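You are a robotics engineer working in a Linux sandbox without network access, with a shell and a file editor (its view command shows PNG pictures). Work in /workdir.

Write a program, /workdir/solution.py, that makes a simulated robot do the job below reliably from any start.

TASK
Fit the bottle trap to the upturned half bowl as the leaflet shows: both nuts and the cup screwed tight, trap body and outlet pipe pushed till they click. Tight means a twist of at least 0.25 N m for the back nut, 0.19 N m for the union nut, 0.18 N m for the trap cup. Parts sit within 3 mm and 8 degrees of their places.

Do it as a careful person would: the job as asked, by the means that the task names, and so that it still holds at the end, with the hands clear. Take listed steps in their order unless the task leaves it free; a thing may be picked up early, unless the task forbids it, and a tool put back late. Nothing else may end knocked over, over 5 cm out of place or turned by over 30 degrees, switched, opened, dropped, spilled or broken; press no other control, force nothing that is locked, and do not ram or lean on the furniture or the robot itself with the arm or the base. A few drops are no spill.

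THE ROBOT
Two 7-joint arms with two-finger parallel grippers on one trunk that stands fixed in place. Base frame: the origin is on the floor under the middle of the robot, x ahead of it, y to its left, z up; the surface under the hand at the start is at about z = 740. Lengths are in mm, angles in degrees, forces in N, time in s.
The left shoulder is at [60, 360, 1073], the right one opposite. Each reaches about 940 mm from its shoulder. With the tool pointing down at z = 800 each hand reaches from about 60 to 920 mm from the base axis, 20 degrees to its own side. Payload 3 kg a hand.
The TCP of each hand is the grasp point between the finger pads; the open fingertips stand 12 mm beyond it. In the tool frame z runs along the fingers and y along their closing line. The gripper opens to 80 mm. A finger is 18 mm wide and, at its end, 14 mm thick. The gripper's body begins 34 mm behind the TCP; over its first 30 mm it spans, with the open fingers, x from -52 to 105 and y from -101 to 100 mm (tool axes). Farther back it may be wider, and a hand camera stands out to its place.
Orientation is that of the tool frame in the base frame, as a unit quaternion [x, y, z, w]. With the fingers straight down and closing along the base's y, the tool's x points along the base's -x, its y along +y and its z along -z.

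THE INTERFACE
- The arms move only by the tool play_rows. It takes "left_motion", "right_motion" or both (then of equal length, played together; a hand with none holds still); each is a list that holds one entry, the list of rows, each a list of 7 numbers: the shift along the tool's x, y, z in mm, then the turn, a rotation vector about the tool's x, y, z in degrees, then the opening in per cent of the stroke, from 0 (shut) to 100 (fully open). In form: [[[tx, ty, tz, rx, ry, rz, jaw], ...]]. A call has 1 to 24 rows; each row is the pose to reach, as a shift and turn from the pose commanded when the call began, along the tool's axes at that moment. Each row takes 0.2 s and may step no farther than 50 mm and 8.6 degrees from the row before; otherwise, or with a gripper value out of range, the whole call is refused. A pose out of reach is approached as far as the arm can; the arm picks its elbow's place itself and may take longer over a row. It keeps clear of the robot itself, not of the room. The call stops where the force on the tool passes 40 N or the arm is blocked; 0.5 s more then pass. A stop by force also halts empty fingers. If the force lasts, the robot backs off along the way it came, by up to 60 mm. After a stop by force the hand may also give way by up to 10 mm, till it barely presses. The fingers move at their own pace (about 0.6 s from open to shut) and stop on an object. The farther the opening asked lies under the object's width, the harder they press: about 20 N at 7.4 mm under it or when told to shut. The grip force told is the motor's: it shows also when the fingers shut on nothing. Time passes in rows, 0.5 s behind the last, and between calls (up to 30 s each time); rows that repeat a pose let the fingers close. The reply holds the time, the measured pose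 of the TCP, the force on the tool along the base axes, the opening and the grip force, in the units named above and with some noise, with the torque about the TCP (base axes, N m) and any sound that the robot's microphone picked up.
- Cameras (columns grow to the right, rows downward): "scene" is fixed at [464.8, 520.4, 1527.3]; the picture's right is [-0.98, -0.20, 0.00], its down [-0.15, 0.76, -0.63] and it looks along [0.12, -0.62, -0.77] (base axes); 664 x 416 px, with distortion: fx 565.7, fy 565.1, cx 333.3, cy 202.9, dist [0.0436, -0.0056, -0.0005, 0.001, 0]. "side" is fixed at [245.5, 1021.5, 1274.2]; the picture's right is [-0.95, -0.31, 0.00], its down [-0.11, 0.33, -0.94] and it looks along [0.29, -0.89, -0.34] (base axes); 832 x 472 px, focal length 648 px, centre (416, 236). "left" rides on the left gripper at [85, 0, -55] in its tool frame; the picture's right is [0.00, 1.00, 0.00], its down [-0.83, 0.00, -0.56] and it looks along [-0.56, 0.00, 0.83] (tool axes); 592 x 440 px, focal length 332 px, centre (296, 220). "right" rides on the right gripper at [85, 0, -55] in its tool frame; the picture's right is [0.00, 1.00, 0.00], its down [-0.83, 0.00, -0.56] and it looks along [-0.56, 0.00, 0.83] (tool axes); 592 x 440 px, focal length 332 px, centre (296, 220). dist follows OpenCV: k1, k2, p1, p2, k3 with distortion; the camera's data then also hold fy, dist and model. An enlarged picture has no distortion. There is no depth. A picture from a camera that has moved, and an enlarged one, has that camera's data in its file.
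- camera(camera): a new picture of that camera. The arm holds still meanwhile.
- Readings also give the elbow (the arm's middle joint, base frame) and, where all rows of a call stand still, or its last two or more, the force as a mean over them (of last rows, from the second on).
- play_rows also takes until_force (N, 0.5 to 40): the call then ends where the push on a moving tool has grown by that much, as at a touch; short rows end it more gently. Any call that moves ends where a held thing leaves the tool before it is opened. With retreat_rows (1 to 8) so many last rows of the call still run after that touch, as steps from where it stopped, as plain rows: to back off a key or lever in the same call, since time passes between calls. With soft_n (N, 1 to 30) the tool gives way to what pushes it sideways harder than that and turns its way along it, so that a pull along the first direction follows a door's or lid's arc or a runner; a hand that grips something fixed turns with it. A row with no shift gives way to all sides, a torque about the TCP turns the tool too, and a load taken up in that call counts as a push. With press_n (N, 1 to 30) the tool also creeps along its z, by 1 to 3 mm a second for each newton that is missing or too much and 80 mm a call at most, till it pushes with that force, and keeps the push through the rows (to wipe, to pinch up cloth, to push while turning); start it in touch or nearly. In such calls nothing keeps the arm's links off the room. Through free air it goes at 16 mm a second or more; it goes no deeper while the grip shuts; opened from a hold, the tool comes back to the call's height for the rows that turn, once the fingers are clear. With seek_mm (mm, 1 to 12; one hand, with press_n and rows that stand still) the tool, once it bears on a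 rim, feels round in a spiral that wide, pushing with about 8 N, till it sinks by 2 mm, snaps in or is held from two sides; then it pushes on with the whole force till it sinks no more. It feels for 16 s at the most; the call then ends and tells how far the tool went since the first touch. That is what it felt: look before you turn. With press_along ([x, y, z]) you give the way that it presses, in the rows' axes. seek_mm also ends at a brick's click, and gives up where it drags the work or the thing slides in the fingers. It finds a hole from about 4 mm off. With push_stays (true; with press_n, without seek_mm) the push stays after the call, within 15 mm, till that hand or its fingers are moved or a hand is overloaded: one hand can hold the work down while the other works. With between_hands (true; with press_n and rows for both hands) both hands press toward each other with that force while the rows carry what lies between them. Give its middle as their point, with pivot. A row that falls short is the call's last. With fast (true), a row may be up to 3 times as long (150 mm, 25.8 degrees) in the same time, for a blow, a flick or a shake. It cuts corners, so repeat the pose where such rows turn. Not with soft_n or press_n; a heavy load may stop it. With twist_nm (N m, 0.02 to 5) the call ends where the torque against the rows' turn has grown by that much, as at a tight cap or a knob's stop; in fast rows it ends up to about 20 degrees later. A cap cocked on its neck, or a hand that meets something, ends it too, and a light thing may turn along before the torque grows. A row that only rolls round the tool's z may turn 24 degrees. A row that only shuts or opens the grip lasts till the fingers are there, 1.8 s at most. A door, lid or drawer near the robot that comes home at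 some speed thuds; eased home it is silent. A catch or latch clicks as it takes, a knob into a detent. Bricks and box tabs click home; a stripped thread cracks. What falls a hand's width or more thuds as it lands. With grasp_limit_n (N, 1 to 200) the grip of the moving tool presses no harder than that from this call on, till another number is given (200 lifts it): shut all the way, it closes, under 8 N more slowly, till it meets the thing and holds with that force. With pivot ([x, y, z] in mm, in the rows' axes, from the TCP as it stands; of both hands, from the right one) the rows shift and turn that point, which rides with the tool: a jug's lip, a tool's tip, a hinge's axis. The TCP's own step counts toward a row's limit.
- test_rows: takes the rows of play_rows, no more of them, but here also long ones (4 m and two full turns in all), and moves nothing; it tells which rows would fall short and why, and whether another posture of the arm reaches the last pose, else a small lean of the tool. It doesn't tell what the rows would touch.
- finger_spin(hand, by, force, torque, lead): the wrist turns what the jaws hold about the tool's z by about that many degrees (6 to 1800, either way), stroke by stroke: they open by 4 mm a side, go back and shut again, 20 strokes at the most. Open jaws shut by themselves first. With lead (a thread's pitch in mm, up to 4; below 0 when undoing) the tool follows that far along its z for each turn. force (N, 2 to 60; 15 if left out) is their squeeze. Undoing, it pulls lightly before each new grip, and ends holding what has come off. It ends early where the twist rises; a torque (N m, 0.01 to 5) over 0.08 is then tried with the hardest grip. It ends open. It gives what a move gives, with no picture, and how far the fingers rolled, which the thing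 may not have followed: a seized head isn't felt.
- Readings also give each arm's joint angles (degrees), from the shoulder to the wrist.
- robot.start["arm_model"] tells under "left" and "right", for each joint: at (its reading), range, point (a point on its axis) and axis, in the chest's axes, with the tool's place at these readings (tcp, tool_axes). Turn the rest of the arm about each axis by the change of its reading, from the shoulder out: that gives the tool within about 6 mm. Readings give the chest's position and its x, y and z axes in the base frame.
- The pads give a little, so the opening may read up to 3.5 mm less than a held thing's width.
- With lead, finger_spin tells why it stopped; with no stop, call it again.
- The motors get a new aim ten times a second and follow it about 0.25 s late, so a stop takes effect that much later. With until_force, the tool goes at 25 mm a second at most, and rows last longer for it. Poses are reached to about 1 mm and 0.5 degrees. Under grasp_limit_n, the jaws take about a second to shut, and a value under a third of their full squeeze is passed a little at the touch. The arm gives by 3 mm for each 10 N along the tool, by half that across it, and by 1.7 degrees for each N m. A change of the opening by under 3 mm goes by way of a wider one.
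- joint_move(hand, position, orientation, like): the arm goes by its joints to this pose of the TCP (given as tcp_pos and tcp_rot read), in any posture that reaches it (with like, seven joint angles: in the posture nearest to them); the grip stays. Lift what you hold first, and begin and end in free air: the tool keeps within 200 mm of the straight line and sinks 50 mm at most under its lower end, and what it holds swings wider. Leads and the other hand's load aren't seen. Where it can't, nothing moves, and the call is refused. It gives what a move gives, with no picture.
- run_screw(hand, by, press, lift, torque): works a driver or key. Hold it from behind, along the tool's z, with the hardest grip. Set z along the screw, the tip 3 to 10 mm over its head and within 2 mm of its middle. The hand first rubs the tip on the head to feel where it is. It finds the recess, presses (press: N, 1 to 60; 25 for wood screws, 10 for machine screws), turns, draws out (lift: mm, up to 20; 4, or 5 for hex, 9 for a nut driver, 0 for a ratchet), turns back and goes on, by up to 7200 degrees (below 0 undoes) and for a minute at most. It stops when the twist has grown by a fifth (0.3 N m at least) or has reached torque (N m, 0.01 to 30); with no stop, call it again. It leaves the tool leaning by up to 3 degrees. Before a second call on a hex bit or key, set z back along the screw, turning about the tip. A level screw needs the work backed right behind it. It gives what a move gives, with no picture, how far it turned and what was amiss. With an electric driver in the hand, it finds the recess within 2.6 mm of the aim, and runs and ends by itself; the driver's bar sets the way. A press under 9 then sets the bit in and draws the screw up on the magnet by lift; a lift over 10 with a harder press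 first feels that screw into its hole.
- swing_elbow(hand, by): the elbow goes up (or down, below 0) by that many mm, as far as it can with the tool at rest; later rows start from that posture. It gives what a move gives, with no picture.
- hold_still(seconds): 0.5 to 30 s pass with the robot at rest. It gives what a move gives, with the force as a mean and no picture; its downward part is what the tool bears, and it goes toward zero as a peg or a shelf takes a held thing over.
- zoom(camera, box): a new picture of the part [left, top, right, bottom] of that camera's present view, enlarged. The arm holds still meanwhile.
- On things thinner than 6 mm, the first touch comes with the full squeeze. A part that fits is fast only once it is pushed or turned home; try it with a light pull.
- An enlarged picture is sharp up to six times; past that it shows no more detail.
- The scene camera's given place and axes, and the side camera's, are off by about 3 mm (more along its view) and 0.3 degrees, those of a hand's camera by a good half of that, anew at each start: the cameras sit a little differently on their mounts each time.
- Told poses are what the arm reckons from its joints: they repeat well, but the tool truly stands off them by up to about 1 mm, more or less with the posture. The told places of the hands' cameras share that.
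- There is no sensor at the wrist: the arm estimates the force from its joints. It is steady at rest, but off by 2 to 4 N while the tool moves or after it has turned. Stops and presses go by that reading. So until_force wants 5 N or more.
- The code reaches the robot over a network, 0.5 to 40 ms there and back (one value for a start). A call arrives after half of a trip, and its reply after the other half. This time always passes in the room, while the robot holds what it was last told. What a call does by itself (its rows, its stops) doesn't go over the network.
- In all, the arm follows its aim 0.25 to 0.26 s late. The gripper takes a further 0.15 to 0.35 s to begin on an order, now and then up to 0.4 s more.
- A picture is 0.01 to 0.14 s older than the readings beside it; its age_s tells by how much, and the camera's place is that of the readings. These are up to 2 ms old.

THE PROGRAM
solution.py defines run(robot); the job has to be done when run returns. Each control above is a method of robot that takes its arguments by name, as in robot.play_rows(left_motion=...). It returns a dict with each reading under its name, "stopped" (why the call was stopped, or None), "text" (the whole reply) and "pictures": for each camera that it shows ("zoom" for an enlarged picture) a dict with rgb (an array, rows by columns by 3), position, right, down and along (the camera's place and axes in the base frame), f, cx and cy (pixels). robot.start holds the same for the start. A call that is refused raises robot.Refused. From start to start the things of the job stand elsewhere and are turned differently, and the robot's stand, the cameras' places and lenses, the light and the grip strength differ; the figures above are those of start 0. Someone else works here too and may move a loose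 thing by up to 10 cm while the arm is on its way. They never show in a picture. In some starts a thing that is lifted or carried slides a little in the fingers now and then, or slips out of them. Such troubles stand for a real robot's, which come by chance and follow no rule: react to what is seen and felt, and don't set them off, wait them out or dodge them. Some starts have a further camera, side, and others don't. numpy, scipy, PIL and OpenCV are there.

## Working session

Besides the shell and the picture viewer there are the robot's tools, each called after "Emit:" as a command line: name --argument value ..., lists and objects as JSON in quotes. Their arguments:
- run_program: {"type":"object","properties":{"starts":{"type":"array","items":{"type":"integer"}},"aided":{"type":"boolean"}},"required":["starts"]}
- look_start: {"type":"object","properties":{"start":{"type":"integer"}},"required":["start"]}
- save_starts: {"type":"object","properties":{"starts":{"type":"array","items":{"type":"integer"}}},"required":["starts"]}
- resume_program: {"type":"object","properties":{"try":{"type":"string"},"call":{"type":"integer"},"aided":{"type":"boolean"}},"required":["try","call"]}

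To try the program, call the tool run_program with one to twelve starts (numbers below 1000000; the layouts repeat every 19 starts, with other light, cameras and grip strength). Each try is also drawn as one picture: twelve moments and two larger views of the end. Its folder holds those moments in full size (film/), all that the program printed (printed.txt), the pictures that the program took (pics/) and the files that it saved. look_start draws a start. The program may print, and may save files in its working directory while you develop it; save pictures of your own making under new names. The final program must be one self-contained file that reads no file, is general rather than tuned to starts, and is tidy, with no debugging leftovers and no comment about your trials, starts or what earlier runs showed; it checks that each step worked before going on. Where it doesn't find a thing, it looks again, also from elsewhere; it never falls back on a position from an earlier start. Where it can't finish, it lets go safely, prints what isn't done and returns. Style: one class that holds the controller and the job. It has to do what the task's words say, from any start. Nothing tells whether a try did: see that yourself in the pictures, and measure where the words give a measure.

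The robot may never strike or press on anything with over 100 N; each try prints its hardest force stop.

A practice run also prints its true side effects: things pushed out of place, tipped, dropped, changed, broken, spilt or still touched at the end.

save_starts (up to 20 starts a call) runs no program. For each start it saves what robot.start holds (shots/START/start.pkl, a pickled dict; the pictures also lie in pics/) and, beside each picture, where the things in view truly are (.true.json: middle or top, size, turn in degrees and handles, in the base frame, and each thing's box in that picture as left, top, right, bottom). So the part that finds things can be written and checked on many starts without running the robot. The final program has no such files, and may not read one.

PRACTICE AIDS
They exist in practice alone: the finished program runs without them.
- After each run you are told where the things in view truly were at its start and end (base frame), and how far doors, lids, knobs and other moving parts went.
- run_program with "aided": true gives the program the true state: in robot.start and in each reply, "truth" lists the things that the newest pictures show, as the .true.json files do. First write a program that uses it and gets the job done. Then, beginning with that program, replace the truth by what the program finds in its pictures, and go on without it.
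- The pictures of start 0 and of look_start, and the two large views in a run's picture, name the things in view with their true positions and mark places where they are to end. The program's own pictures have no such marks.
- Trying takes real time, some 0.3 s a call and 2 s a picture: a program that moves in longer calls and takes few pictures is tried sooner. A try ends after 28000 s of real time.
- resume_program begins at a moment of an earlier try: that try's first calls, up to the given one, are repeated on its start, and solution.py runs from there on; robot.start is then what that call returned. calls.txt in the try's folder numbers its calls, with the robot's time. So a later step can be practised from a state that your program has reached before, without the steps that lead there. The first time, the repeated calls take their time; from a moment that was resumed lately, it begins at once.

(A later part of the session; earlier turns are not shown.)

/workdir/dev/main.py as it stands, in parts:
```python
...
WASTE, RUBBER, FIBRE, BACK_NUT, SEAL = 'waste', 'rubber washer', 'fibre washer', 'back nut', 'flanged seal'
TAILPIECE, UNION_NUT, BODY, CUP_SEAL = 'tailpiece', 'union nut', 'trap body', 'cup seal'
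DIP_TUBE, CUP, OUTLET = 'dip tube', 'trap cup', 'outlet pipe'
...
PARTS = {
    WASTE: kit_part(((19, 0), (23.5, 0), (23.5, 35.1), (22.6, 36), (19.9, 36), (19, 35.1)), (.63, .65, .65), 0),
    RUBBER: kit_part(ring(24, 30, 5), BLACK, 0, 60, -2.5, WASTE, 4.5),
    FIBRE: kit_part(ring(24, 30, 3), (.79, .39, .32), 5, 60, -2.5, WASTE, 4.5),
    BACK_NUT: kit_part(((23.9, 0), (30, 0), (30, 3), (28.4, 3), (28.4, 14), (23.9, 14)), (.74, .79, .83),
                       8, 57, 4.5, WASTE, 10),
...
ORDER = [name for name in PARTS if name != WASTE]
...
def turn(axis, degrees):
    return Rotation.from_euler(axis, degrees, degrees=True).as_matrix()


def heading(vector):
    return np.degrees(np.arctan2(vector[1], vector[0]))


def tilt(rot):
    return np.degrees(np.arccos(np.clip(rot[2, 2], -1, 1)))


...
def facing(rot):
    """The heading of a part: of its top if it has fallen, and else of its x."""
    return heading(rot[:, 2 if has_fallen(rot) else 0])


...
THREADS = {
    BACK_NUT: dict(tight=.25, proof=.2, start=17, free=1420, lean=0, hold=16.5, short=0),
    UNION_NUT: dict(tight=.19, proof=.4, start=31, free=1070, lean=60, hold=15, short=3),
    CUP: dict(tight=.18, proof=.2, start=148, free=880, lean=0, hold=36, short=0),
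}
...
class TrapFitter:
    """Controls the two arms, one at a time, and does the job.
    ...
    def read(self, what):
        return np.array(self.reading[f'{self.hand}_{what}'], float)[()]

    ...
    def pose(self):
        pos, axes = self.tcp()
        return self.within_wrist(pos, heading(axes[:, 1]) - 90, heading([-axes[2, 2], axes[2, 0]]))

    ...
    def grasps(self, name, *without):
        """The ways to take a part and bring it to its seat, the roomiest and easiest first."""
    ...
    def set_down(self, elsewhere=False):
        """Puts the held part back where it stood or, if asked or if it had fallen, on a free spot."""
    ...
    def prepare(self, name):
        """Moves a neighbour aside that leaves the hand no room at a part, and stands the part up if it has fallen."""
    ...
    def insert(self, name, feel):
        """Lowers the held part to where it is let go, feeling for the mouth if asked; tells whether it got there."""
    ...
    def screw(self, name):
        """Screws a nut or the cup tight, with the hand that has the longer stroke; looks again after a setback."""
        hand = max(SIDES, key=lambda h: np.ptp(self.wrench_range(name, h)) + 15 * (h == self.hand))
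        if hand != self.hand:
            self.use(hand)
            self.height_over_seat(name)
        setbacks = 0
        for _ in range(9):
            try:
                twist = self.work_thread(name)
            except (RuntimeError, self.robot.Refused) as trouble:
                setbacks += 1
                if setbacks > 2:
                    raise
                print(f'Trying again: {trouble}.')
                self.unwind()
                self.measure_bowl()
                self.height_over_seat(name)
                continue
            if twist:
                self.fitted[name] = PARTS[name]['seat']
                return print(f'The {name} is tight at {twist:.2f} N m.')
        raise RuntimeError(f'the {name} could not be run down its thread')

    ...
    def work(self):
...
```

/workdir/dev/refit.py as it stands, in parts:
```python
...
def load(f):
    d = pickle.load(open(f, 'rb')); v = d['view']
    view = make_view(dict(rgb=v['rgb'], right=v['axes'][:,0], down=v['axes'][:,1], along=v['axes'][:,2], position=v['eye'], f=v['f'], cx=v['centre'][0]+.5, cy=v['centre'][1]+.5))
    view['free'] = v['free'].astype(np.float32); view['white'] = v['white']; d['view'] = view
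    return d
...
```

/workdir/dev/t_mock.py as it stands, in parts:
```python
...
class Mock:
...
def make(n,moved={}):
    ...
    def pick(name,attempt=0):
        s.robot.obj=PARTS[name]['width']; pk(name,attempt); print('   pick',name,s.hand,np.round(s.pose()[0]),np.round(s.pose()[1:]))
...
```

```bash
cd /workdir; cat > /tmp/t1.py <<'EOF'
import sys; sys.path.insert(0,'/workdir/dev')
from t_mock import *
import traceback
s=make(14); t=time.time(); s.loose.pop(RUBBER)
s.pick(DIP_TUBE); s.set_down(elsewhere=True); print('dip ->',s.loose[DIP_TUBE][0],round(time.time()-t),'s', np.round(s.pose()[0]))
print([round(w[0]) for w in s.grasps(DIP_TUBE)[:3]])
s.loose[OUTLET]=(s.loose[OUTLET][0]+[0,30,16],turn('z',-80)@turn('y',90))
try: s.prepare(OUTLET); print('outlet',s.loose[OUTLET][0],tilt(s.loose[OUTLET][1]))
except Exception: traceback.print_exc()
EOF
cat > /tmp/t2.py <<'EOF'
import sys; sys.path.insert(0,'/workdir/dev')
from t_mock import *
s=make(10); s.loose={}; s.measure_bowl=lambda:print('measure'); s.height_over_seat=lambda n:0
st=s.stroke; log=[]
def stroke(name,start,*turns,**k):
    s.robot.obj=PARTS[name]['width']; r=st(name,start,*turns,**k); log.append((round(start),round(r[0])))
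    if len(log)==11 and name==UNION_NUT: raise RuntimeError('test')
    return r[0], (.5*np.sign(turns[0]) if len(turns)>1 else 0)
s.stroke=stroke
uw=s.unwind
s.unwind=lambda:(log.append('U'),uw())
for name in ORDER:
    s.fitted[name]=THREADS[name]['start'] if name in THREADS else PARTS[name]['seat']
    if name in THREADS: log.clear(); s.screw(name); print(s.hand,log,s.turned,np.round(s.pose()[0]))
EOF
(OMP_NUM_THREADS=1 timeout 100 python3 /tmp/t1.py > /tmp/a.txt 2>&1 &  OMP_NUM_THREADS=1 timeout 100 python3 /tmp/t2.py > /tmp/b.txt 2>&1; wait); cat /tmp/a.txt /tmp/b.txt
cat > dev/debug_light.py <<'EOF'


# ======== DEBUG HOOKS
import time, traceback, sys
np.set_printoptions(suppress=True, precision=1, linewidth=220)
_LOG = open('log.txt', 'w'); _S = {}; _N = [0, 0]
def log(*a):
    s = _S.get('s'); print(f"[{_N[1]} {s.reading['time'] if s else 0}]", *a, file=_LOG, flush=True)
def short(x):
    if isinstance(x, dict): return '{' + ' '.join(f'{k}={short(v)}' for k, v in x.items() if k in ('pos', 'score', 'seen', 'name')) + '}'
    if isinstance(x, np.ndarray): return str(x) if x.size < 10 and x.ndim == 1 else 'arr'
    if isinstance(x, (float, np.floating)): return f'{x:.2f}'
    if isinstance(x, (tuple, list)): return '(' + ' '.join(map(short, x[:6])) + ')'
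    return str(x)
class _Robot:
    def __init__(s, r): s._r = r; s.start = r.start; s.Refused = r.Refused
    def __getattr__(s, k):
        f = getattr(s._r, k)
        def g(**kw):
            try: r = f(**kw)
            except Exception as e:
                log('  REFUSED', k, repr(e)[:300]); raise
            _N[1] += 1
            if k == 'test_rows' and 'fall short' in r['text']: log('  test_rows', r['text'][:200])
            if k in ('play_rows', 'joint_move', 'swing_elbow'):
                extra = [l for l in r['text'].split('\n') if not l.startswith(('left_', 'right_', 'time', 'chest', 'truth')) and 'joints allow' not in l and 'stops so far' not in l]
                h = kw.get('hand') or ('left' if 'left_motion' in kw else 'right'); opts = {a: b for a, b in kw.items() if 'motion' not in a and a not in ('press_along', 'orientation', 'position', 'like')}
                log('    call', k[:4], h[0], opts or '', r[h + '_tcp_pos'], 'F', r[h + '_force'], 'T', r[h + '_wrist_torque'][2], 'w', r[h + '_width'], 'g', r[h + '_gripper_force'], 'q', [round(q) for q in r[h + '_joint angles']], r['stopped'] or '', str(extra)[:300] if extra else '')
            return r
        return g
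def hook(name, after=None):
    f = getattr(TrapFitter, name)
    def g(s, *a, **k):
        try: r = f(s, *a, **k)
        except Exception as e:
            log('!!', name, short(a), repr(e), '' if isinstance(e, (RuntimeError, LookupError)) else traceback.format_exc()); raise
        if after: after(s, a, r)
        else: log(name, short(a), '->', short(r))
        return r
    setattr(TrapFitter, name, g)
_fit = fit
def fit(model, views, pos, rot, freedom, *a, **k):
    r = _fit(model, views, pos, rot, freedom, *a, **k)
    if len(views) == 1 and sys._getframe(1).f_code.co_name != 'judge':
        who = sys._getframe(1).f_code.co_name
        if who in ('locate', 'in_fingers'): who = sys._getframe(2).f_code.co_name
        log(f'  fit {who}', r['pos'], 'axis', np.degrees(r['rot'][:2, 2]), f"yaw {heading(r['rot'][:, 0]):.1f} score {r['score']:.2f} seen {r['seen']:.2f}")
    return r
def save_state(s, tag):
    import pickle
    pickle.dump({k: v for k, v in s.__dict__.items() if k not in ('robot', 'reading') and not callable(v)}, open(f'state_{_N[1]}_{tag}.pkl'.replace(' ', '_'), 'wb'))
def _survey(s, a, r):
    save_state(s, 'survey')
    for n, (p, R) in s.loose.items(): log('  found', n, p, round(heading(R[:, 0]), 1))
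    log('  bowl', s.bowl[0], heading(s.bowl[1][:, 0]), 'missing', [n for n in ORDER if n not in s.loose])
hook('survey', _survey)
hook('calibrate', lambda s, a, r: log('calibrate', s.hand, s.mount[s.hand], s.bowl[0]))
hook('grasps', lambda s, a, r: log('grasps', *a, len(r), short(r[:2])))
hook('pick', lambda s, a, r: log('pick', a[0], s.hand, short(s.pose()), 'held', s.held['pos'], s.held['width']))
hook('measure_held', lambda s, a, r: log('held', s.held['pos'], np.degrees(s.held['rot'][:2, 2])))
hook('height_over_seat', lambda s, a, r: log('over seat', a[0], short(r), 'bowl', s.bowl[0]))
hook('search', lambda s, a, r: log('search', a[0], short(s.loose[a[0]]), 'tilt', round(tilt(s.loose[a[0]][1])), 'yaw', round(facing(s.loose[a[0]][1]))))
_standing = standing
def standing(name, views, *a, **k):
    r = _standing(name, views, *a, **k); log('  standing', name, [(round(float(m), 2), p.round()) for m, p, _ in r[:3]]); return r
_lying = lying
def lying(name, views, spot):
    r = _lying(name, views, spot); log('  lying', name, spot, [(round(float(m), 2), p.round(), round(facing(R))) for m, p, R in r[:2]]); return r
hook('fit_part', lambda s, a, r: (log('DONE', a[0], 'cpu', round(time.process_time())), save_state(s, a[0])))
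hook('measure_bowl', lambda s, a, r: log('measure_bowl', s.bowl[0], round(heading(s.bowl[1][:, 0]), 1)))
for _n in ('stroke', 'lower', 'aim', 'insert', 'screw', 'unwind', 'set_down', 'tighten', 'push_home', 'free_spot', 'work_thread', 'measure_swivel', 'straighten'): hook(_n)
def run(robot):
    s = TrapFitter(_Robot(robot)); _S['s'] = s
    s.work()
    log('END', s.done)
EOF
```

```text
Traceback (most recent call last):
  File "/tmp/t1.py", line 8, in <module>
    try: s.prepare(OUTLET); print('outlet',s.loose[OUTLET][0],tilt(s.loose[OUTLET][1]))
         ~~~~~~~~~^^^^^^^^
  File "/workdir/dev/main.py", line 1237, in prepare
    self.pick(name)
    ~~~~~~~~~^^^^^^
  File "/workdir/dev/t_mock.py", line 43, in pick
    s.robot.obj=PARTS[name]['width']; pk(name,attempt); print('   pick',name,s.hand,np.round(s.pose()[0]),np.round(s.pose()[1:]))
                                      ~~^^^^^^^^^^^^^^
  File "/workdir/dev/main.py", line 1157, in pick
    raise RuntimeError(f'no hand can get at the {name}')
RuntimeError: no hand can get at the outlet pipe
   pick dip tube right [716. -32. 838.] [60. -0.]
dip -> [630.  15. 740.] 5 s [630.  15. 888.]
[0, 0, 0]
The back nut is tight at 0.50 N m.
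right [(161, 160), (161, 160), (161, 160), (161, 160), (161, 160), (161, 160), (161, 160), (161, 160), (161, 140), (91, 17), (74, -8), (91, 17), (74, -8), (91, 17)] {'back nut': np.float64(1420.0), 'union nut': 0.0, 'trap cup': 0.0} [650.  61. 886.]
Trying again: test.
measure
The union nut is tight at 0.50 N m.
left ['U', (-97, 85), (-97, 85), (-97, 85), (-97, 85), (-97, 85), (-97, 85), (-97, 85), 'U', (-97, 85), (-97, 85), 'U', 'U', (-97, 85), (-97, 85), (-97, 85), (-97, 85), (-97, 50), (-129, 17), (-146, -8), (-129, 17), (-146, -8), (-129, 17), (-146, -8), (-129, 17)] {'back nut': np.float64(1420.0), 'union nut': np.float64(1070.0), 'trap cup': 0.0} [597.  26. 950.]
The trap cup is tight at 0.50 N m.
left [(8, 160), (8, 160), (8, 160), (8, 160), (8, 160), (8, 80), (-62, 17), (-79, -8), (-62, 17), (-79, -8), (-62, 17)] {'back nut': np.float64(1420.0), 'union nut': np.float64(1070.0), 'trap cup': np.float64(880.0)} [ 650.   61. 1040.]
```

```bash
cd /workdir; grep -h -m1 "stroke (union nut" runs/*/log.txt | cut -c1-70 | awk '{print $6}' | tr '\n' ' '; grep -l "stroke (union nut -" runs/*/log.txt; cat > /tmp/t1.py <<'EOF'
import sys; sys.path.insert(0,'/workdir/dev')
from t_mock import *
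import traceback
s=make(14); t=time.time(); s.loose={k:v for k,v in s.loose.items() if k in (OUTLET,CUP,TAILPIECE,BODY)}; s.ground*=0
s.loose[OUTLET]=(np.array([540,30,756.]),turn('z',-80)@turn('y',90))
try: s.prepare(OUTLET); print('outlet',s.loose[OUTLET][0],tilt(s.loose[OUTLET][1]))
except Exception: traceback.print_exc()
EOF
OMP_NUM_THREADS=1 timeout 60 python3 /tmp/t1.py; free -m
```

```text
197.06 194.55 nut 183.45 183.34 181.29 -96.77 -160 -160 -159.26 -119.23 -129.28 183.61 190.52 174.09 187.47 183.27 185.33 runs/031_start48/log.txt
runs/032_start48/log.txt
runs/033_start48/log.txt
runs/036_start48/log.txt
runs/037_start48/log.txt
runs/043_start48/log.txt
   pick outlet pipe right [550. -29. 788.] [100.  15.]
   pick outlet pipe right [481. -44. 787.] [195.  55.]
outlet [541.5  17.  740. ] 0.0
               total        used        free      shared  buff/cache   available
Mem:            3984         410        3442          13         368        3573
Swap:              0           0           0
```

```bash
cd /workdir; sed -i 's/+ 15 \* (h == self.hand))/+ 7 * (h == self.hand))/' dev/m2.py; grep -n "h == self.hand" dev/m2.py; cat > dev/build.sh <<'EOF'
#!/bin/bash
cd /workdir
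cat dev/m1.py dev/m2.py > dev/main.py
if [ "$1" = final ]; then cp dev/main.py solution.py; else cat dev/main.py dev/debug_light.py > solution.py; fi
EOF
dev/build.sh; cp dev/main.py dev/final_B.py; cat > /tmp/t3.py <<'EOF'
import sys; sys.path.insert(0,'/workdir/dev')
import runpy, pickle, os
from t_mock import Mock
os.chdir('/tmp')
g=runpy.run_path('/workdir/solution.py')
m=Mock(pickle.load(open('/workdir/shots/3/start.pkl','rb')))
g['run'](m); print(open('/tmp/log.txt').read()[:1200])
EOF
timeout 60 python3 /tmp/t3.py
```

```text
964:        hand = max(SIDES, key=lambda h: np.ptp(self.wrench_range(name, h)) + 7 * (h == self.hand))
Stopped: 'Mock' object has no attribute 'camera'. Not done: rubber washer, fibre washer, back nut, flanged seal, tailpiece, union nut, trap body, cup seal, dip tube, trap cup, outlet pipe.
[1 0.0]     call play r  [330.0, -520.0, 1100.0] F [0.0, 0.0, 0.0] T 0 w 80.0 g 0.0 q [9, 8, 5, 109, -1, 63, 14]  ['']
[2 0.0]     call play l  [380.0, 50.0, 1000.0] F [0.0, 0.0, 0.0] T 0 w 80.0 g 0.0 q [7, -17, 6, 130, 2, 67, 12]  ['']
[2 0.0] !! survey () AttributeError("'Mock' object has no attribute 'camera'") Traceback (most recent call last):
  File "/workdir/solution.py", line 1657, in g
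    try: r = f(s, *a, **k)
             ~^^^^^^^^^^^^
  File "/workdir/solution.py", line 999, in survey
    own = self.take_survey()
  File "/workdir/solution.py", line 959, in take_survey
    views.append(self.look())
                 ~~~~~~~~~^^
  File "/workdir/solution.py", line 918, in look
    picture = self.hear(self.robot.camera(camera=self.hand))['pictures'][self.hand]
                        ^^^^^^^^^^^^^^^^^
  File "/workdir/solution.py", line 1641, in __getattr__
    f = getattr(s._r, k)
AttributeError: 'Mock' object has no attribute 'camera'

[3 0.0]     call play l  [330.0, 520.0, 1100.0] F [0.0, 0.0, 0.0] T 0 w 80.0 g 0.0 q [7, -17, 6, 130, 2, 67, 12]  ['']
[3 0.0] END []
```

Emit:
run_program --starts '[110,111,112,113,114,115,116,117,118,119]' --aided false

```text
start 110: the program ran to its end; ended at 1179 s after 697 calls; force stops 0; side effects: none; picture: runs/051_start110/film.png
truly, at the start (base frame, mm): upturned half bowl middle [622.0, -165.0, 793.0], turned -92.0 degrees; rubber washer middle [540.0, 48.0, 751.0], turned -88.0 degrees; fibre washer middle [630.0, 51.0, 750.0], turned -88.0 degrees; flanged seal middle [542.0, -28.0, 748.0], turned -104.0 degrees; flanged tailpiece middle [750.0, -305.0, 771.0], turned -79.0 degrees; dip tube middle [557.0, -395.0, 774.0], turned -165.0 degrees; cup seal middle [720.0, 55.0, 751.0], turned -88.0 degrees; back nut middle [440.0, -12.0, 747.0], turned -180.0 degrees; union nut middle [748.0, -382.0, 751.0], turned -92.0 degrees; trap body middle [646.0, -357.0, 777.0], turned -97.0 degrees; trap cup middle [458.0, -393.0, 764.0], turned 86.0 degrees; outlet pipe middle [442.0, -278.0, 777.0], turned 102.0 degrees; white filter cartridge middle [685.0, 162.0, 782.0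], turned -90.0 degrees; blue filter cartridge middle [595.0, 162.0, 782.0], turned -90.0 degrees; black filter cartridge middle [775.0, 162.0, 782.0], turned -90.0 degrees; fine filter middle [457.0, -505.0, 769.0], turned -90.0 degrees
truly, at the end (base frame, mm): upturned half bowl middle [619.0, -160.0, 793.0], turned -123.0 degrees; rubber washer middle [619.0, -160.0, 812.0], turned -125.0 degrees; fibre washer middle [618.0, -160.0, 816.0], turned -119.0 degrees; flanged seal middle [619.0, -160.0, 845.0], turned -123.0 degrees; flanged tailpiece middle [619.0, -160.0, 879.0], turned -102.0 degrees; dip tube middle [559.0, -393.0, 774.0], turned -165.0 degrees; cup seal middle [719.0, 55.0, 751.0], turned -88.0 degrees; back nut middle [619.0, -160.0, 825.0], turned 136.0 degrees; union nut middle [619.0, -160.0, 844.0], turned 159.0 degrees; trap body middle [580.0, -336.0, 765.0], turned -33.0 degrees; trap cup middle [458.0, -393.0, 764.0], turned 86.0 degrees; outlet pipe middle [442.0, -278.0, 777.0], turned 102.0 degrees; fine filter middle [457.0, -505.0, 769.0], turned -90.0 degrees; sump seal middle [555.0, -505.0, 751.0], turned -90.0 degrees; blue nozzle middle [537.0, -615.0, 747.0], turned -90.0 degrees; spray arm middle [460.0, -705.0, 750.0], turned -90.0 degrees
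Fitted: the rubber washer.
Fitted: the fibre washer.
The back nut is tight at 0.61 N m.
Fitted: the back nut.
Fitted: the flanged seal.
Fitted: the tailpiece.
The union nut is tight at 0.32 N m.
Fitted: the union nut.
Looking again: the trap body slipped out of the fingers.
Stopped: the trap body was not found. Not done: trap body, cup seal, dip tube, trap cup, outlet pipe.

start 111: the program ran to its end; ended at 2895 s after 1979 calls; force stops 0; side effects: none; picture: runs/051_start111/film.png
truly, at the start (base frame, mm): upturned half bowl middle [610.0, -15.0, 793.0], turned -90.0 degrees; rubber washer middle [580.0, 200.0, 751.0], turned -89.0 degrees; fibre washer middle [670.0, 202.0, 750.0], turned -89.0 degrees; flanged seal middle [735.0, 118.0, 748.0], turned 113.0 degrees; flanged tailpiece middle [734.0, -165.0, 771.0], turned -88.0 degrees; dip tube middle [419.0, -32.0, 774.0], turned -26.0 degrees; cup seal middle [760.0, 203.0, 751.0], turned -89.0 degrees; back nut middle [441.0, 149.0, 747.0], turned 93.0 degrees; union nut middle [727.0, -247.0, 751.0], turned -91.0 degrees; trap body middle [654.0, -176.0, 777.0], turned -91.0 degrees; trap cup middle [515.0, -251.0, 764.0], turned 87.0 degrees; outlet pipe middle [564.0, -154.0, 777.0], turned 89.0 degrees; blue filter cartridge middle [595.0, 312.0, 782.0], turned -90.0 degrees; white filter cartridge middle [685.0, 312.0, 782.0], turned -90.0 degrees; outlet elbow middle [570.0, 392.0, 763.0], turned -90.0 degrees; end stopper middle [655.0, 380.0, 754.0], turned -90.0 degrees
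truly, at the end (base frame, mm): upturned half bowl middle [610.0, -16.0, 793.0], turned -110.0 degrees; rubber washer middle [610.0, -16.0, 812.0], turned -109.0 degrees; fibre washer middle [611.0, -15.0, 816.0], turned -110.0 degrees; flanged seal middle [610.0, -16.0, 845.0], turned -136.0 degrees; flanged tailpiece middle [610.0, -16.0, 879.0], turned 95.0 degrees; dip tube middle [610.0, -16.0, 949.0], turned 179.0 degrees; cup seal middle [610.0, -16.0, 950.0], turned 62.0 degrees; back nut middle [610.0, -16.0, 825.0], turned 64.0 degrees; union nut middle [610.0, -16.0, 845.0], turned -111.0 degrees; trap body middle [609.0, 8.0, 924.0], turned 94.0 degrees; trap cup middle [610.0, -16.0, 975.0], turned 107.0 degrees; outlet pipe middle [564.0, -154.0, 777.0], turned 89.0 degrees; spray arm middle [460.0, -555.0, 750.0], turned -90.0 degrees; fine filter middle [457.0, -355.0, 769.0], turned -90.0 degrees; orange nozzle middle [537.0, -525.0, 749.0], turned -90.0 degrees; pressure gauge middle [570.0, 545.0, 763.0], turned -90.0 degrees
Fitted: the rubber washer.
Fitted: the fibre washer.
The back nut is tight at 0.54 N m.
Fitted: the back nut.
Fitted: the flanged seal.
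Fitted: the tailpiece.
The union nut is tight at 0.98 N m.
Fitted: the union nut.
Fitted: the trap body, with a click.
Fitted: the cup seal.
Fitted: the dip tube.
Trying again: the trap cup did not come tight.
Trying again: the trap cup did not come tight.
Stopped: the trap cup did not come tight. Not done: trap cup, outlet pipe.

start 112: the program ran to its end; ended at 2269 s after 1387 calls; force stops 0; side effects: none; picture: runs/051_start112/film.png
truly, at the start (base frame, mm): upturned half bowl middle [660.0, 35.0, 793.0], turned -90.0 degrees; rubber washer middle [586.0, 239.0, 751.0], turned -86.0 degrees; fibre washer middle [676.0, 246.0, 750.0], turned -86.0 degrees; flanged seal middle [670.0, 172.0, 748.0], turned 85.0 degrees; flanged tailpiece middle [735.0, -121.0, 771.0], turned -86.0 degrees; dip tube middle [507.0, -116.0, 774.0], turned 41.0 degrees; cup seal middle [765.0, 252.0, 751.0], turned -86.0 degrees; back nut middle [481.0, 192.0, 747.0], turned 31.0 degrees; union nut middle [803.0, -203.0, 751.0], turned 149.0 degrees; trap body middle [636.0, -175.0, 777.0], turned -92.0 degrees; trap cup middle [511.0, -219.0, 764.0], turned -26.0 degrees; outlet pipe middle [482.0, 7.0, 777.0], turned -166.0 degrees; sump seal middle [605.0, -305.0, 751.0], turned -90.0 degrees; fine filter middle [507.0, -305.0, 769.0], turned -90.0 degrees; seal rest middle [605.0, -305.0, 744.0], turned -90.0 degrees; flat screen middle [745.0, -305.0, 750.0], turned -90.0 degrees
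truly, at the end (base frame, mm): upturned half bowl middle [654.0, 36.0, 793.0], turned 152.0 degrees; rubber washer middle [653.0, 36.0, 812.0], turned 156.0 degrees; fibre washer middle [653.0, 36.0, 816.0], turned 156.0 degrees; flanged seal middle [654.0, 36.0, 845.0], turned -29.0 degrees; flanged tailpiece middle [654.0, 36.0, 879.0], turned 166.0 degrees; dip tube middle [654.0, 36.0, 949.0], turned -52.0 degrees; cup seal middle [655.0, 36.0, 950.0], turned 91.0 degrees; back nut middle [654.0, 36.0, 825.0], turned -98.0 degrees; union nut middle [654.0, 36.0, 844.0], turned -51.0 degrees; trap body middle [665.0, 57.0, 924.0], turned 64.0 degrees; trap cup middle [654.0, 36.0, 975.0], turned 47.0 degrees; outlet pipe middle [484.0, 9.0, 777.0], turned -166.0 degrees; spray arm middle [510.0, -505.0, 750.0], turned -90.0 degrees; fine filter middle [507.0, -305.0, 769.0], turned -90.0 degrees; blue nozzle middle [587.0, -535.0, 747.0], turned -90.0 degrees; orange nozzle middle [587.0, -475.0, 749.0], turned -90.0 degrees
Fitted: the rubber washer.
Fitted: the fibre washer.
The back nut is tight at 0.64 N m.
Fitted: the back nut.
Fitted: the flanged seal.
Looking again: the tailpiece is no longer where it was.
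Fitted: the tailpiece.
The union nut is tight at 0.40 N m.
Fitted: the union nut.
Fitted: the trap body, with a click.
Fitted: the cup seal.
Fitted: the dip tube.
The trap cup is tight at 0.82 N m.
Not done: the trap body could not be seen to face the right way.
Fitted: the trap cup.
Trying again: the outlet pipe would not go on.
Trying again: the outlet pipe would not go on.
Trying again: the outlet pipe would not go on.
Stopped: the outlet pipe would not go on. Not done: outlet pipe.

start 113: the program ran to its end; ended at 1648 s after 1018 calls; force stops 0; side effects: none; picture: runs/051_start113/film.png
truly, at the start (base frame, mm): upturned half bowl middle [751.0, -108.0, 793.0], turned -89.0 degrees; rubber washer middle [613.0, 69.0, 751.0], turned -96.0 degrees; fibre washer middle [703.0, 59.0, 750.0], turned -96.0 degrees; flanged seal middle [537.0, -254.0, 748.0], turned 78.0 degrees; flanged tailpiece middle [852.0, -267.0, 771.0], turned -180.0 degrees; dip tube middle [569.0, -183.0, 774.0], turned -136.0 degrees; cup seal middle [792.0, 50.0, 751.0], turned -96.0 degrees; back nut middle [541.0, -31.0, 747.0], turned 6.0 degrees; union nut middle [848.0, -357.0, 751.0], turned -77.0 degrees; trap body middle [744.0, -277.0, 777.0], turned -96.0 degrees; trap cup middle [638.0, -372.0, 764.0], turned -89.0 degrees; outlet pipe middle [563.0, -382.0, 777.0], turned -103.0 degrees; fine filter middle [557.0, -455.0, 769.0], turned -90.0 degrees; blue filter cartridge middle [695.0, 212.0, 782.0], turned -90.0 degrees; washer rest middle [703.0, 59.0, 744.0], turned -96.0 degrees; outlet elbow middle [670.0, 293.0, 763.0], turned -90.0 degrees
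truly, at the end (base frame, mm): upturned half bowl middle [749.0, -106.0, 793.0], turned 159.0 degrees; rubber washer middle [749.0, -106.0, 812.0], turned 151.0 degrees; fibre washer middle [749.0, -106.0, 816.0], turned 61.0 degrees; flanged seal middle [749.0, -107.0, 845.0], turned -31.0 degrees; flanged tailpiece middle [749.0, -107.0, 879.0], turned 70.0 degrees; dip tube middle [749.0, -107.0, 949.0], turned -143.0 degrees; cup seal middle [749.0, -107.0, 950.0], turned -34.0 degrees; back nut middle [749.0, -106.0, 825.0], turned -122.0 degrees; union nut middle [749.0, -106.0, 844.0], turned 93.0 degrees; trap body middle [727.0, -98.0, 924.0], turned 158.0 degrees; trap cup middle [749.0, -107.0, 975.0], turned 70.0 degrees; outlet pipe middle [696.0, -86.0, 982.0], turned -143.0 degrees; fine filter middle [557.0, -455.0, 769.0], turned -90.0 degrees; spray arm middle [560.0, -655.0, 750.0], turned -90.0 degrees
Fitted: the rubber washer.
Fitted: the fibre washer.
The back nut is tight at 0.70 N m.
Fitted: the back nut.
Fitted: the flanged seal.
Fitted: the tailpiece.
The union nut is tight at 0.64 N m.
Fitted: the union nut.
Looking again: the trap body is no longer where it was.
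Fitted: the trap body, with a click.
Fitted: the cup seal.
Fitted: the dip tube.
The trap cup is tight at 0.73 N m.
Fitted: the trap cup.
Fitted: the outlet pipe, with a click.

start 114: the program ran to its end; ended at 1595 s after 1002 calls; force stops 0; side effects: none; picture: runs/051_start114/film.png
truly, at the start (base frame, mm): upturned half bowl middle [602.0, -73.0, 793.0], turned -88.0 degrees; rubber washer middle [631.0, 103.0, 751.0], turned -98.0 degrees; fibre washer middle [720.0, 91.0, 750.0], turned -98.0 degrees; flanged seal middle [521.0, 73.0, 748.0], turned -90.0 degrees; flanged tailpiece middle [801.0, -96.0, 771.0], turned 15.0 degrees; dip tube middle [421.0, -309.0, 774.0], turned -123.0 degrees; cup seal middle [809.0, 79.0, 751.0], turned -98.0 degrees; back nut middle [530.0, 151.0, 747.0], turned -100.0 degrees; union nut middle [806.0, -232.0, 751.0], turned -10.0 degrees; trap body middle [616.0, -279.0, 777.0], turned -85.0 degrees; trap cup middle [523.0, -264.0, 764.0], turned -5.0 degrees; outlet pipe middle [426.0, -233.0, 777.0], turned -80.0 degrees; blue filter cartridge middle [595.0, 262.0, 782.0], turned -90.0 degrees; white filter cartridge middle [685.0, 262.0, 782.0], turned -90.0 degrees; outlet elbow middle [570.0, 343.0, 763.0], turned -90.0 degrees; fine filter middle [457.0, -405.0, 769.0], turned -90.0 degrees
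truly, at the end (base frame, mm): upturned half bowl middle [601.0, -67.0, 793.0], turned -167.0 degrees; rubber washer middle [601.0, -66.0, 812.0], turned -177.0 degrees; fibre washer middle [602.0, -66.0, 816.0], turned -176.0 degrees; flanged seal middle [602.0, -66.0, 845.0], turned -161.0 degrees; flanged tailpiece middle [602.0, -67.0, 879.0], turned -54.0 degrees; dip tube middle [602.0, -67.0, 949.0], turned -105.0 degrees; cup seal middle [602.0, -66.0, 950.0], turned -79.0 degrees; back nut middle [601.0, -67.0, 825.0], turned 167.0 degrees; union nut middle [601.0, -67.0, 844.0], turned -169.0 degrees; trap body middle [578.0, -72.0, 924.0], turned -168.0 degrees; trap cup middle [602.0, -67.0, 975.0], turned 161.0 degrees; outlet pipe middle [546.0, -79.0, 982.0], turned -79.0 degrees; fine filter middle [457.0, -405.0, 769.0], turned -90.0 degrees; spray arm middle [460.0, -605.0, 750.0], turned -90.0 degrees; blue nozzle middle [537.0, -515.0, 747.0], turned -90.0 degrees; orange nozzle middle [537.0, -575.0, 749.0], turned -90.0 degrees
Fitted: the rubber washer.
Fitted: the fibre washer.
The back nut is tight at 0.63 N m.
Fitted: the back nut.
Fitted: the flanged seal.
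Fitted: the tailpiece.
The union nut is tight at 0.49 N m.
Fitted: the union nut.
Fitted: the trap body, with a click.
Fitted: the cup seal.
Fitted: the dip tube.
The trap cup is tight at 0.50 N m.
Fitted: the trap cup.
Fitted: the outlet pipe, with a click.

start 115: the program ran to its end; ended at 1864 s after 1180 calls; force stops 0; side effects: none; picture: runs/051_start115/film.png
truly, at the start (base frame, mm): upturned half bowl middle [640.0, 61.0, 793.0], turned -80.0 degrees; rubber washer middle [541.0, 254.0, 751.0], turned -92.0 degrees; fibre washer middle [631.0, 251.0, 750.0], turned -92.0 degrees; flanged seal middle [464.0, 250.0, 748.0], turned 71.0 degrees; flanged tailpiece middle [781.0, -104.0, 771.0], turned -83.0 degrees; dip tube middle [650.0, -120.0, 774.0], turned 122.0 degrees; cup seal middle [721.0, 247.0, 751.0], turned -92.0 degrees; back nut middle [424.0, 151.0, 747.0], turned 3.0 degrees; union nut middle [784.0, -187.0, 751.0], turned -35.0 degrees; trap body middle [621.0, -200.0, 777.0], turned 179.0 degrees; trap cup middle [472.0, -219.0, 764.0], turned -70.0 degrees; outlet pipe middle [433.0, -11.0, 777.0], turned 15.0 degrees; sump seal middle [555.0, -305.0, 751.0], turned -90.0 degrees; seal rest middle [555.0, -305.0, 744.0], turned -90.0 degrees; blue filter cartridge middle [595.0, 362.0, 782.0], turned -90.0 degrees; fine filter middle [457.0, -305.0, 769.0], turned -90.0 degrees
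truly, at the end (base frame, mm): upturned half bowl middle [637.0, 61.0, 793.0], turned -131.0 degrees; rubber washer middle [637.0, 61.0, 812.0], turned -145.0 degrees; fibre washer middle [637.0, 61.0, 816.0], turned -145.0 degrees; flanged seal middle [638.0, 61.0, 845.0], turned 32.0 degrees; flanged tailpiece middle [638.0, 61.0, 879.0], turned -128.0 degrees; dip tube middle [638.0, 61.0, 949.0], turned 119.0 degrees; cup seal middle [638.0, 61.0, 950.0], turned -135.0 degrees; back nut middle [637.0, 61.0, 825.0], turned -57.0 degrees; union nut middle [637.0, 61.0, 844.0], turned -157.0 degrees; trap body middle [621.0, 43.0, 924.0], turned -133.0 degrees; trap cup middle [638.0, 61.0, 975.0], turned 96.0 degrees; outlet pipe middle [599.0, 19.0, 982.0], turned -5.0 degrees; spray arm middle [460.0, -505.0, 750.0], turned -90.0 degrees; blue nozzle middle [537.0, -535.0, 747.0], turned -90.0 degrees; orange nozzle middle [537.0, -475.0, 749.0], turned -90.0 degrees; bridge link middle [570.0, 516.0, 763.0], turned -90.0 degrees
Fitted: the rubber washer.
Fitted: the fibre washer.
The back nut is tight at 0.44 N m.
Fitted: the back nut.
Fitted: the flanged seal.
Fitted: the tailpiece.
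The union nut is tight at 0.29 N m.
Fitted: the union nut.
Fitted: the trap body, with a click.
Fitted: the cup seal.
Fitted: the dip tube.
The trap cup is tight at 0.79 N m.
Fitted: the trap cup.
Fitted: the outlet pipe, with a click.

start 116: the program ran to its end; ended at 1535 s after 952 calls; force stops 0; side effects: none; picture: runs/051_start116/film.png
truly, at the start (base frame, mm): upturned half bowl middle [660.0, -15.0, 793.0], turned -90.0 degrees; rubber washer middle [580.0, 205.0, 751.0], turned -92.0 degrees; fibre washer middle [670.0, 202.0, 750.0], turned -92.0 degrees; flanged seal middle [470.0, -46.0, 748.0], turned 144.0 degrees; flanged tailpiece middle [467.0, -216.0, 771.0], turned -106.0 degrees; dip tube middle [513.0, -281.0, 774.0], turned 82.0 degrees; cup seal middle [760.0, 199.0, 751.0], turned -92.0 degrees; back nut middle [486.0, 175.0, 747.0], turned 30.0 degrees; union nut middle [796.0, -222.0, 751.0], turned 109.0 degrees; trap body middle [619.0, -153.0, 777.0], turned -5.0 degrees; trap cup middle [604.0, -261.0, 764.0], turned -105.0 degrees; outlet pipe middle [755.0, 125.0, 777.0], turned 111.0 degrees; fine filter middle [507.0, -355.0, 769.0], turned -90.0 degrees; sump seal middle [605.0, -355.0, 751.0], turned -90.0 degrees; blue filter cartridge middle [645.0, 312.0, 782.0], turned -90.0 degrees; seal rest middle [605.0, -355.0, 744.0], turned -90.0 degrees
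truly, at the end (base frame, mm): upturned half bowl middle [656.0, -13.0, 793.0], turned -173.0 degrees; rubber washer middle [657.0, -13.0, 812.0], turned -176.0 degrees; fibre washer middle [656.0, -13.0, 816.0], turned 135.0 degrees; flanged seal middle [656.0, -13.0, 845.0], turned 74.0 degrees; flanged tailpiece middle [656.0, -13.0, 879.0], turned -167.0 degrees; dip tube middle [656.0, -13.0, 949.0], turned 77.0 degrees; cup seal middle [656.0, -14.0, 950.0], turned -147.0 degrees; back nut middle [656.0, -13.0, 825.0], turned -63.0 degrees; union nut middle [656.0, -13.0, 844.0], turned -57.0 degrees; trap body middle [633.0, -16.0, 924.0], turned -174.0 degrees; trap cup middle [656.0, -13.0, 975.0], turned 58.0 degrees; outlet pipe middle [600.0, -20.0, 982.0], turned 71.0 degrees; spray arm middle [510.0, -555.0, 750.0], turned -90.0 degrees; fine filter middle [507.0, -355.0, 769.0], turned -90.0 degrees; orange nozzle middle [587.0, -525.0, 749.0], turned -90.0 degrees; blue nozzle middle [587.0, -465.0, 747.0], turned -90.0 degrees
Fitted: the rubber washer.
Fitted: the fibre washer.
The back nut is tight at 0.36 N m.
Fitted: the back nut.
Fitted: the flanged seal.
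Fitted: the tailpiece.
The union nut is tight at 0.52 N m.
Fitted: the union nut.
Fitted: the trap body, with a click.
Fitted: the cup seal.
Fitted: the dip tube.
The trap cup is tight at 0.61 N m.
Fitted: the trap cup.
Fitted: the outlet pipe, with a click.

start 117: the program ran to its end; ended at 1502 s after 943 calls; force stops 0; side effects: none; picture: runs/051_start117/film.png
truly, at the start (base frame, mm): upturned half bowl middle [610.0, -15.0, 793.0], turned -90.0 degrees; rubber washer middle [609.0, 144.0, 751.0], turned -92.0 degrees; fibre washer middle [699.0, 141.0, 750.0], turned -92.0 degrees; flanged seal middle [407.0, -20.0, 748.0], turned 151.0 degrees; flanged tailpiece middle [803.0, 3.0, 771.0], turned -108.0 degrees; dip tube middle [525.0, -257.0, 774.0], turned 74.0 degrees; cup seal middle [789.0, 139.0, 751.0], turned -92.0 degrees; back nut middle [463.0, 146.0, 747.0], turned 165.0 degrees; union nut middle [775.0, -199.0, 751.0], turned -101.0 degrees; trap body middle [650.0, -195.0, 777.0], turned -100.0 degrees; trap cup middle [545.0, -162.0, 764.0], turned 29.0 degrees; outlet pipe middle [406.0, -248.0, 777.0], turned -96.0 degrees; fine filter middle [457.0, -355.0, 769.0], turned -90.0 degrees; sump seal middle [555.0, -355.0, 751.0], turned -90.0 degrees; seal rest middle [555.0, -355.0, 744.0], turned -90.0 degrees; blue filter cartridge middle [595.0, 312.0, 782.0], turned -90.0 degrees
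truly, at the end (base frame, mm): upturned half bowl middle [608.0, -13.0, 793.0], turned 91.0 degrees; rubber washer middle [607.0, -13.0, 812.0], turned 89.0 degrees; flanged seal middle [607.0, -13.0, 845.0], turned 46.0 degrees; flanged tailpiece middle [608.0, -14.0, 879.0], turned 163.0 degrees; dip tube middle [525.0, -257.0, 774.0], turned 73.0 degrees; cup seal middle [608.0, -14.0, 950.0], turned -153.0 degrees; back nut middle [608.0, -13.0, 825.0], turned -38.0 degrees; union nut middle [608.0, -13.0, 844.0], turned 71.0 degrees; trap body middle [607.0, 10.0, 924.0], turned 91.0 degrees; trap cup middle [535.0, -169.0, 764.0], turned 30.0 degrees; outlet pipe middle [406.0, -248.0, 777.0], turned -96.0 degrees; spray arm middle [460.0, -555.0, 750.0], turned -90.0 degrees; fine filter middle [457.0, -355.0, 769.0], turned -90.0 degrees; orange nozzle middle [537.0, -525.0, 749.0], turned -90.0 degrees; pressure gauge middle [570.0, 545.0, 763.0], turned -90.0 degrees; blue nozzle middle [537.0, -465.0, 747.0], turned -90.0 degrees
Fitted: the rubber washer.
Fitted: the fibre washer.
Looking again: the back nut could not be reached, as the fingers met something.
The back nut is tight at 0.72 N m.
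Fitted: the back nut.
Fitted: the flanged seal.
Fitted: the tailpiece.
The union nut is tight at 0.73 N m.
Fitted: the union nut.
Looking again: the trap cup has been moved.
Fitted: the trap body, with a click.
Fitted: the cup seal.
Trying again: it found no way there; nothing moved.
Stopped: it found no way there; nothing moved. Not done: dip tube, trap cup, outlet pipe.

start 118: the program ran to its end; ended at 1558 s after 965 calls; force stops 0; side effects: none; picture: runs/051_start118/film.png
truly, at the start (base frame, mm): upturned half bowl middle [621.0, -41.0, 793.0], turned -85.0 degrees; rubber washer middle [601.0, 135.0, 751.0], turned -91.0 degrees; fibre washer middle [691.0, 134.0, 750.0], turned -91.0 degrees; flanged seal middle [419.0, 23.0, 748.0], turned 109.0 degrees; flanged tailpiece middle [750.0, -177.0, 771.0], turned 0.0 degrees; dip tube middle [581.0, -215.0, 774.0], turned 106.0 degrees; cup seal middle [781.0, 132.0, 751.0], turned -91.0 degrees; back nut middle [484.0, 138.0, 747.0], turned 37.0 degrees; union nut middle [683.0, -289.0, 751.0], turned 140.0 degrees; trap body middle [449.0, -220.0, 777.0], turned 86.0 degrees; trap cup middle [565.0, -309.0, 764.0], turned -20.0 degrees; outlet pipe middle [435.0, -320.0, 777.0], turned 155.0 degrees; fine filter middle [457.0, -405.0, 769.0], turned -90.0 degrees; blue filter cartridge middle [595.0, 262.0, 782.0], turned -90.0 degrees; white filter cartridge middle [685.0, 262.0, 782.0], turned -90.0 degrees; sump seal middle [555.0, -405.0, 751.0], turned -90.0 degrees
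truly, at the end (base frame, mm): upturned half bowl middle [622.0, -38.0, 793.0], turned -158.0 degrees; rubber washer middle [622.0, -39.0, 812.0], turned -164.0 degrees; fibre washer middle [622.0, -39.0, 816.0], turned -164.0 degrees; flanged seal middle [622.0, -39.0, 845.0], turned 44.0 degrees; flanged tailpiece middle [622.0, -39.0, 879.0], turned -78.0 degrees; dip tube middle [622.0, -39.0, 949.0], turned 105.0 degrees; cup seal middle [622.0, -39.0, 950.0], turned -93.0 degrees; back nut middle [622.0, -38.0, 825.0], turned -48.0 degrees; union nut middle [622.0, -38.0, 844.0], turned -11.0 degrees; trap body middle [600.0, -48.0, 924.0], turned -158.0 degrees; trap cup middle [622.0, -39.0, 975.0], turned 145.0 degrees; outlet pipe middle [569.0, -60.0, 982.0], turned 155.0 degrees; fine filter middle [457.0, -405.0, 769.0], turned -90.0 degrees; spray arm middle [460.0, -605.0, 750.0], turned -90.0 degrees; blue nozzle middle [537.0, -515.0, 747.0], turned -90.0 degrees; pressure gauge middle [570.0, 495.0, 763.0], turned -90.0 degrees
Fitted: the rubber washer.
Fitted: the fibre washer.
The back nut is tight at 0.58 N m.
Fitted: the back nut.
Fitted: the flanged seal.
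Fitted: the tailpiece.
The union nut is tight at 0.24 N m.
Fitted: the union nut.
Fitted: the trap body, with a click.
Fitted: the cup seal.
Fitted: the dip tube.
The trap cup is tight at 0.74 N m.
Fitted: the trap cup.
Fitted: the outlet pipe, with a click.

start 119: the program ran to its end; ended at 1685 s after 1075 calls; force stops 0; side effects: none; picture: runs/051_start119/film.png
truly, at the start (base frame, mm): upturned half bowl middle [667.0, -83.0, 793.0], turned -89.0 degrees; rubber washer middle [573.0, 146.0, 751.0], turned -92.0 degrees; fibre washer middle [663.0, 142.0, 750.0], turned -92.0 degrees; flanged seal middle [666.0, 55.0, 748.0], turned 17.0 degrees; flanged tailpiece middle [753.0, -220.0, 771.0], turned 77.0 degrees; dip tube middle [462.0, 23.0, 774.0], turned 43.0 degrees; cup seal middle [753.0, 139.0, 751.0], turned -92.0 degrees; back nut middle [470.0, 132.0, 747.0], turned 75.0 degrees; union nut middle [815.0, -318.0, 751.0], turned -1.0 degrees; trap body middle [649.0, -283.0, 777.0], turned -87.0 degrees; trap cup middle [469.0, -117.0, 764.0], turned -173.0 degrees; outlet pipe middle [444.0, -265.0, 777.0], turned -150.0 degrees; blue filter cartridge middle [595.0, 262.0, 782.0], turned -90.0 degrees; white filter cartridge middle [685.0, 262.0, 782.0], turned -90.0 degrees; washer rest middle [663.0, 142.0, 744.0], turned -92.0 degrees; outlet elbow middle [570.0, 342.0, 763.0], turned -90.0 degrees
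truly, at the end (base frame, mm): upturned half bowl middle [664.0, -82.0, 793.0], turned -143.0 degrees; rubber washer middle [664.0, -82.0, 812.0], turned -126.0 degrees; fibre washer middle [664.0, -81.0, 816.0], turned 121.0 degrees; flanged seal middle [664.0, -82.0, 845.0], turned -39.0 degrees; flanged tailpiece middle [664.0, -82.0, 879.0], turned 25.0 degrees; dip tube middle [664.0, -82.0, 949.0], turned 39.0 degrees; cup seal middle [664.0, -82.0, 950.0], turned -97.0 degrees; back nut middle [664.0, -82.0, 825.0], turned 9.0 degrees; union nut middle [664.0, -82.0, 844.0], turned -108.0 degrees; trap body middle [645.0, -96.0, 924.0], turned -145.0 degrees; trap cup middle [664.0, -82.0, 975.0], turned -10.0 degrees; outlet pipe middle [618.0, -115.0, 982.0], turned -150.0 degrees; fine filter middle [457.0, -405.0, 769.0], turned -90.0 degrees; spray arm middle [460.0, -605.0, 750.0], turned -90.0 degrees; blue nozzle middle [537.0, -515.0, 747.0], turned -90.0 degrees; pressure gauge middle [570.0, 495.0, 763.0], turned -90.0 degrees
Looking again: the rubber washer slipped out of the fingers.
Looking again: the rubber washer did not come between the fingers.
Fitted: the rubber washer.
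Fitted: the fibre washer.
The back nut is tight at 0.58 N m.
Fitted: the back nut.
Fitted: the flanged seal.
Fitted: the tailpiece.
The union nut is tight at 0.37 N m.
Fitted: the union nut.
Fitted: the trap body, with a click.
Fitted: the cup seal.
Fitted: the dip tube.
The trap cup is tight at 0.62 N m.
Fitted: the trap cup.
Fitted: the outlet pipe, with a click.
```

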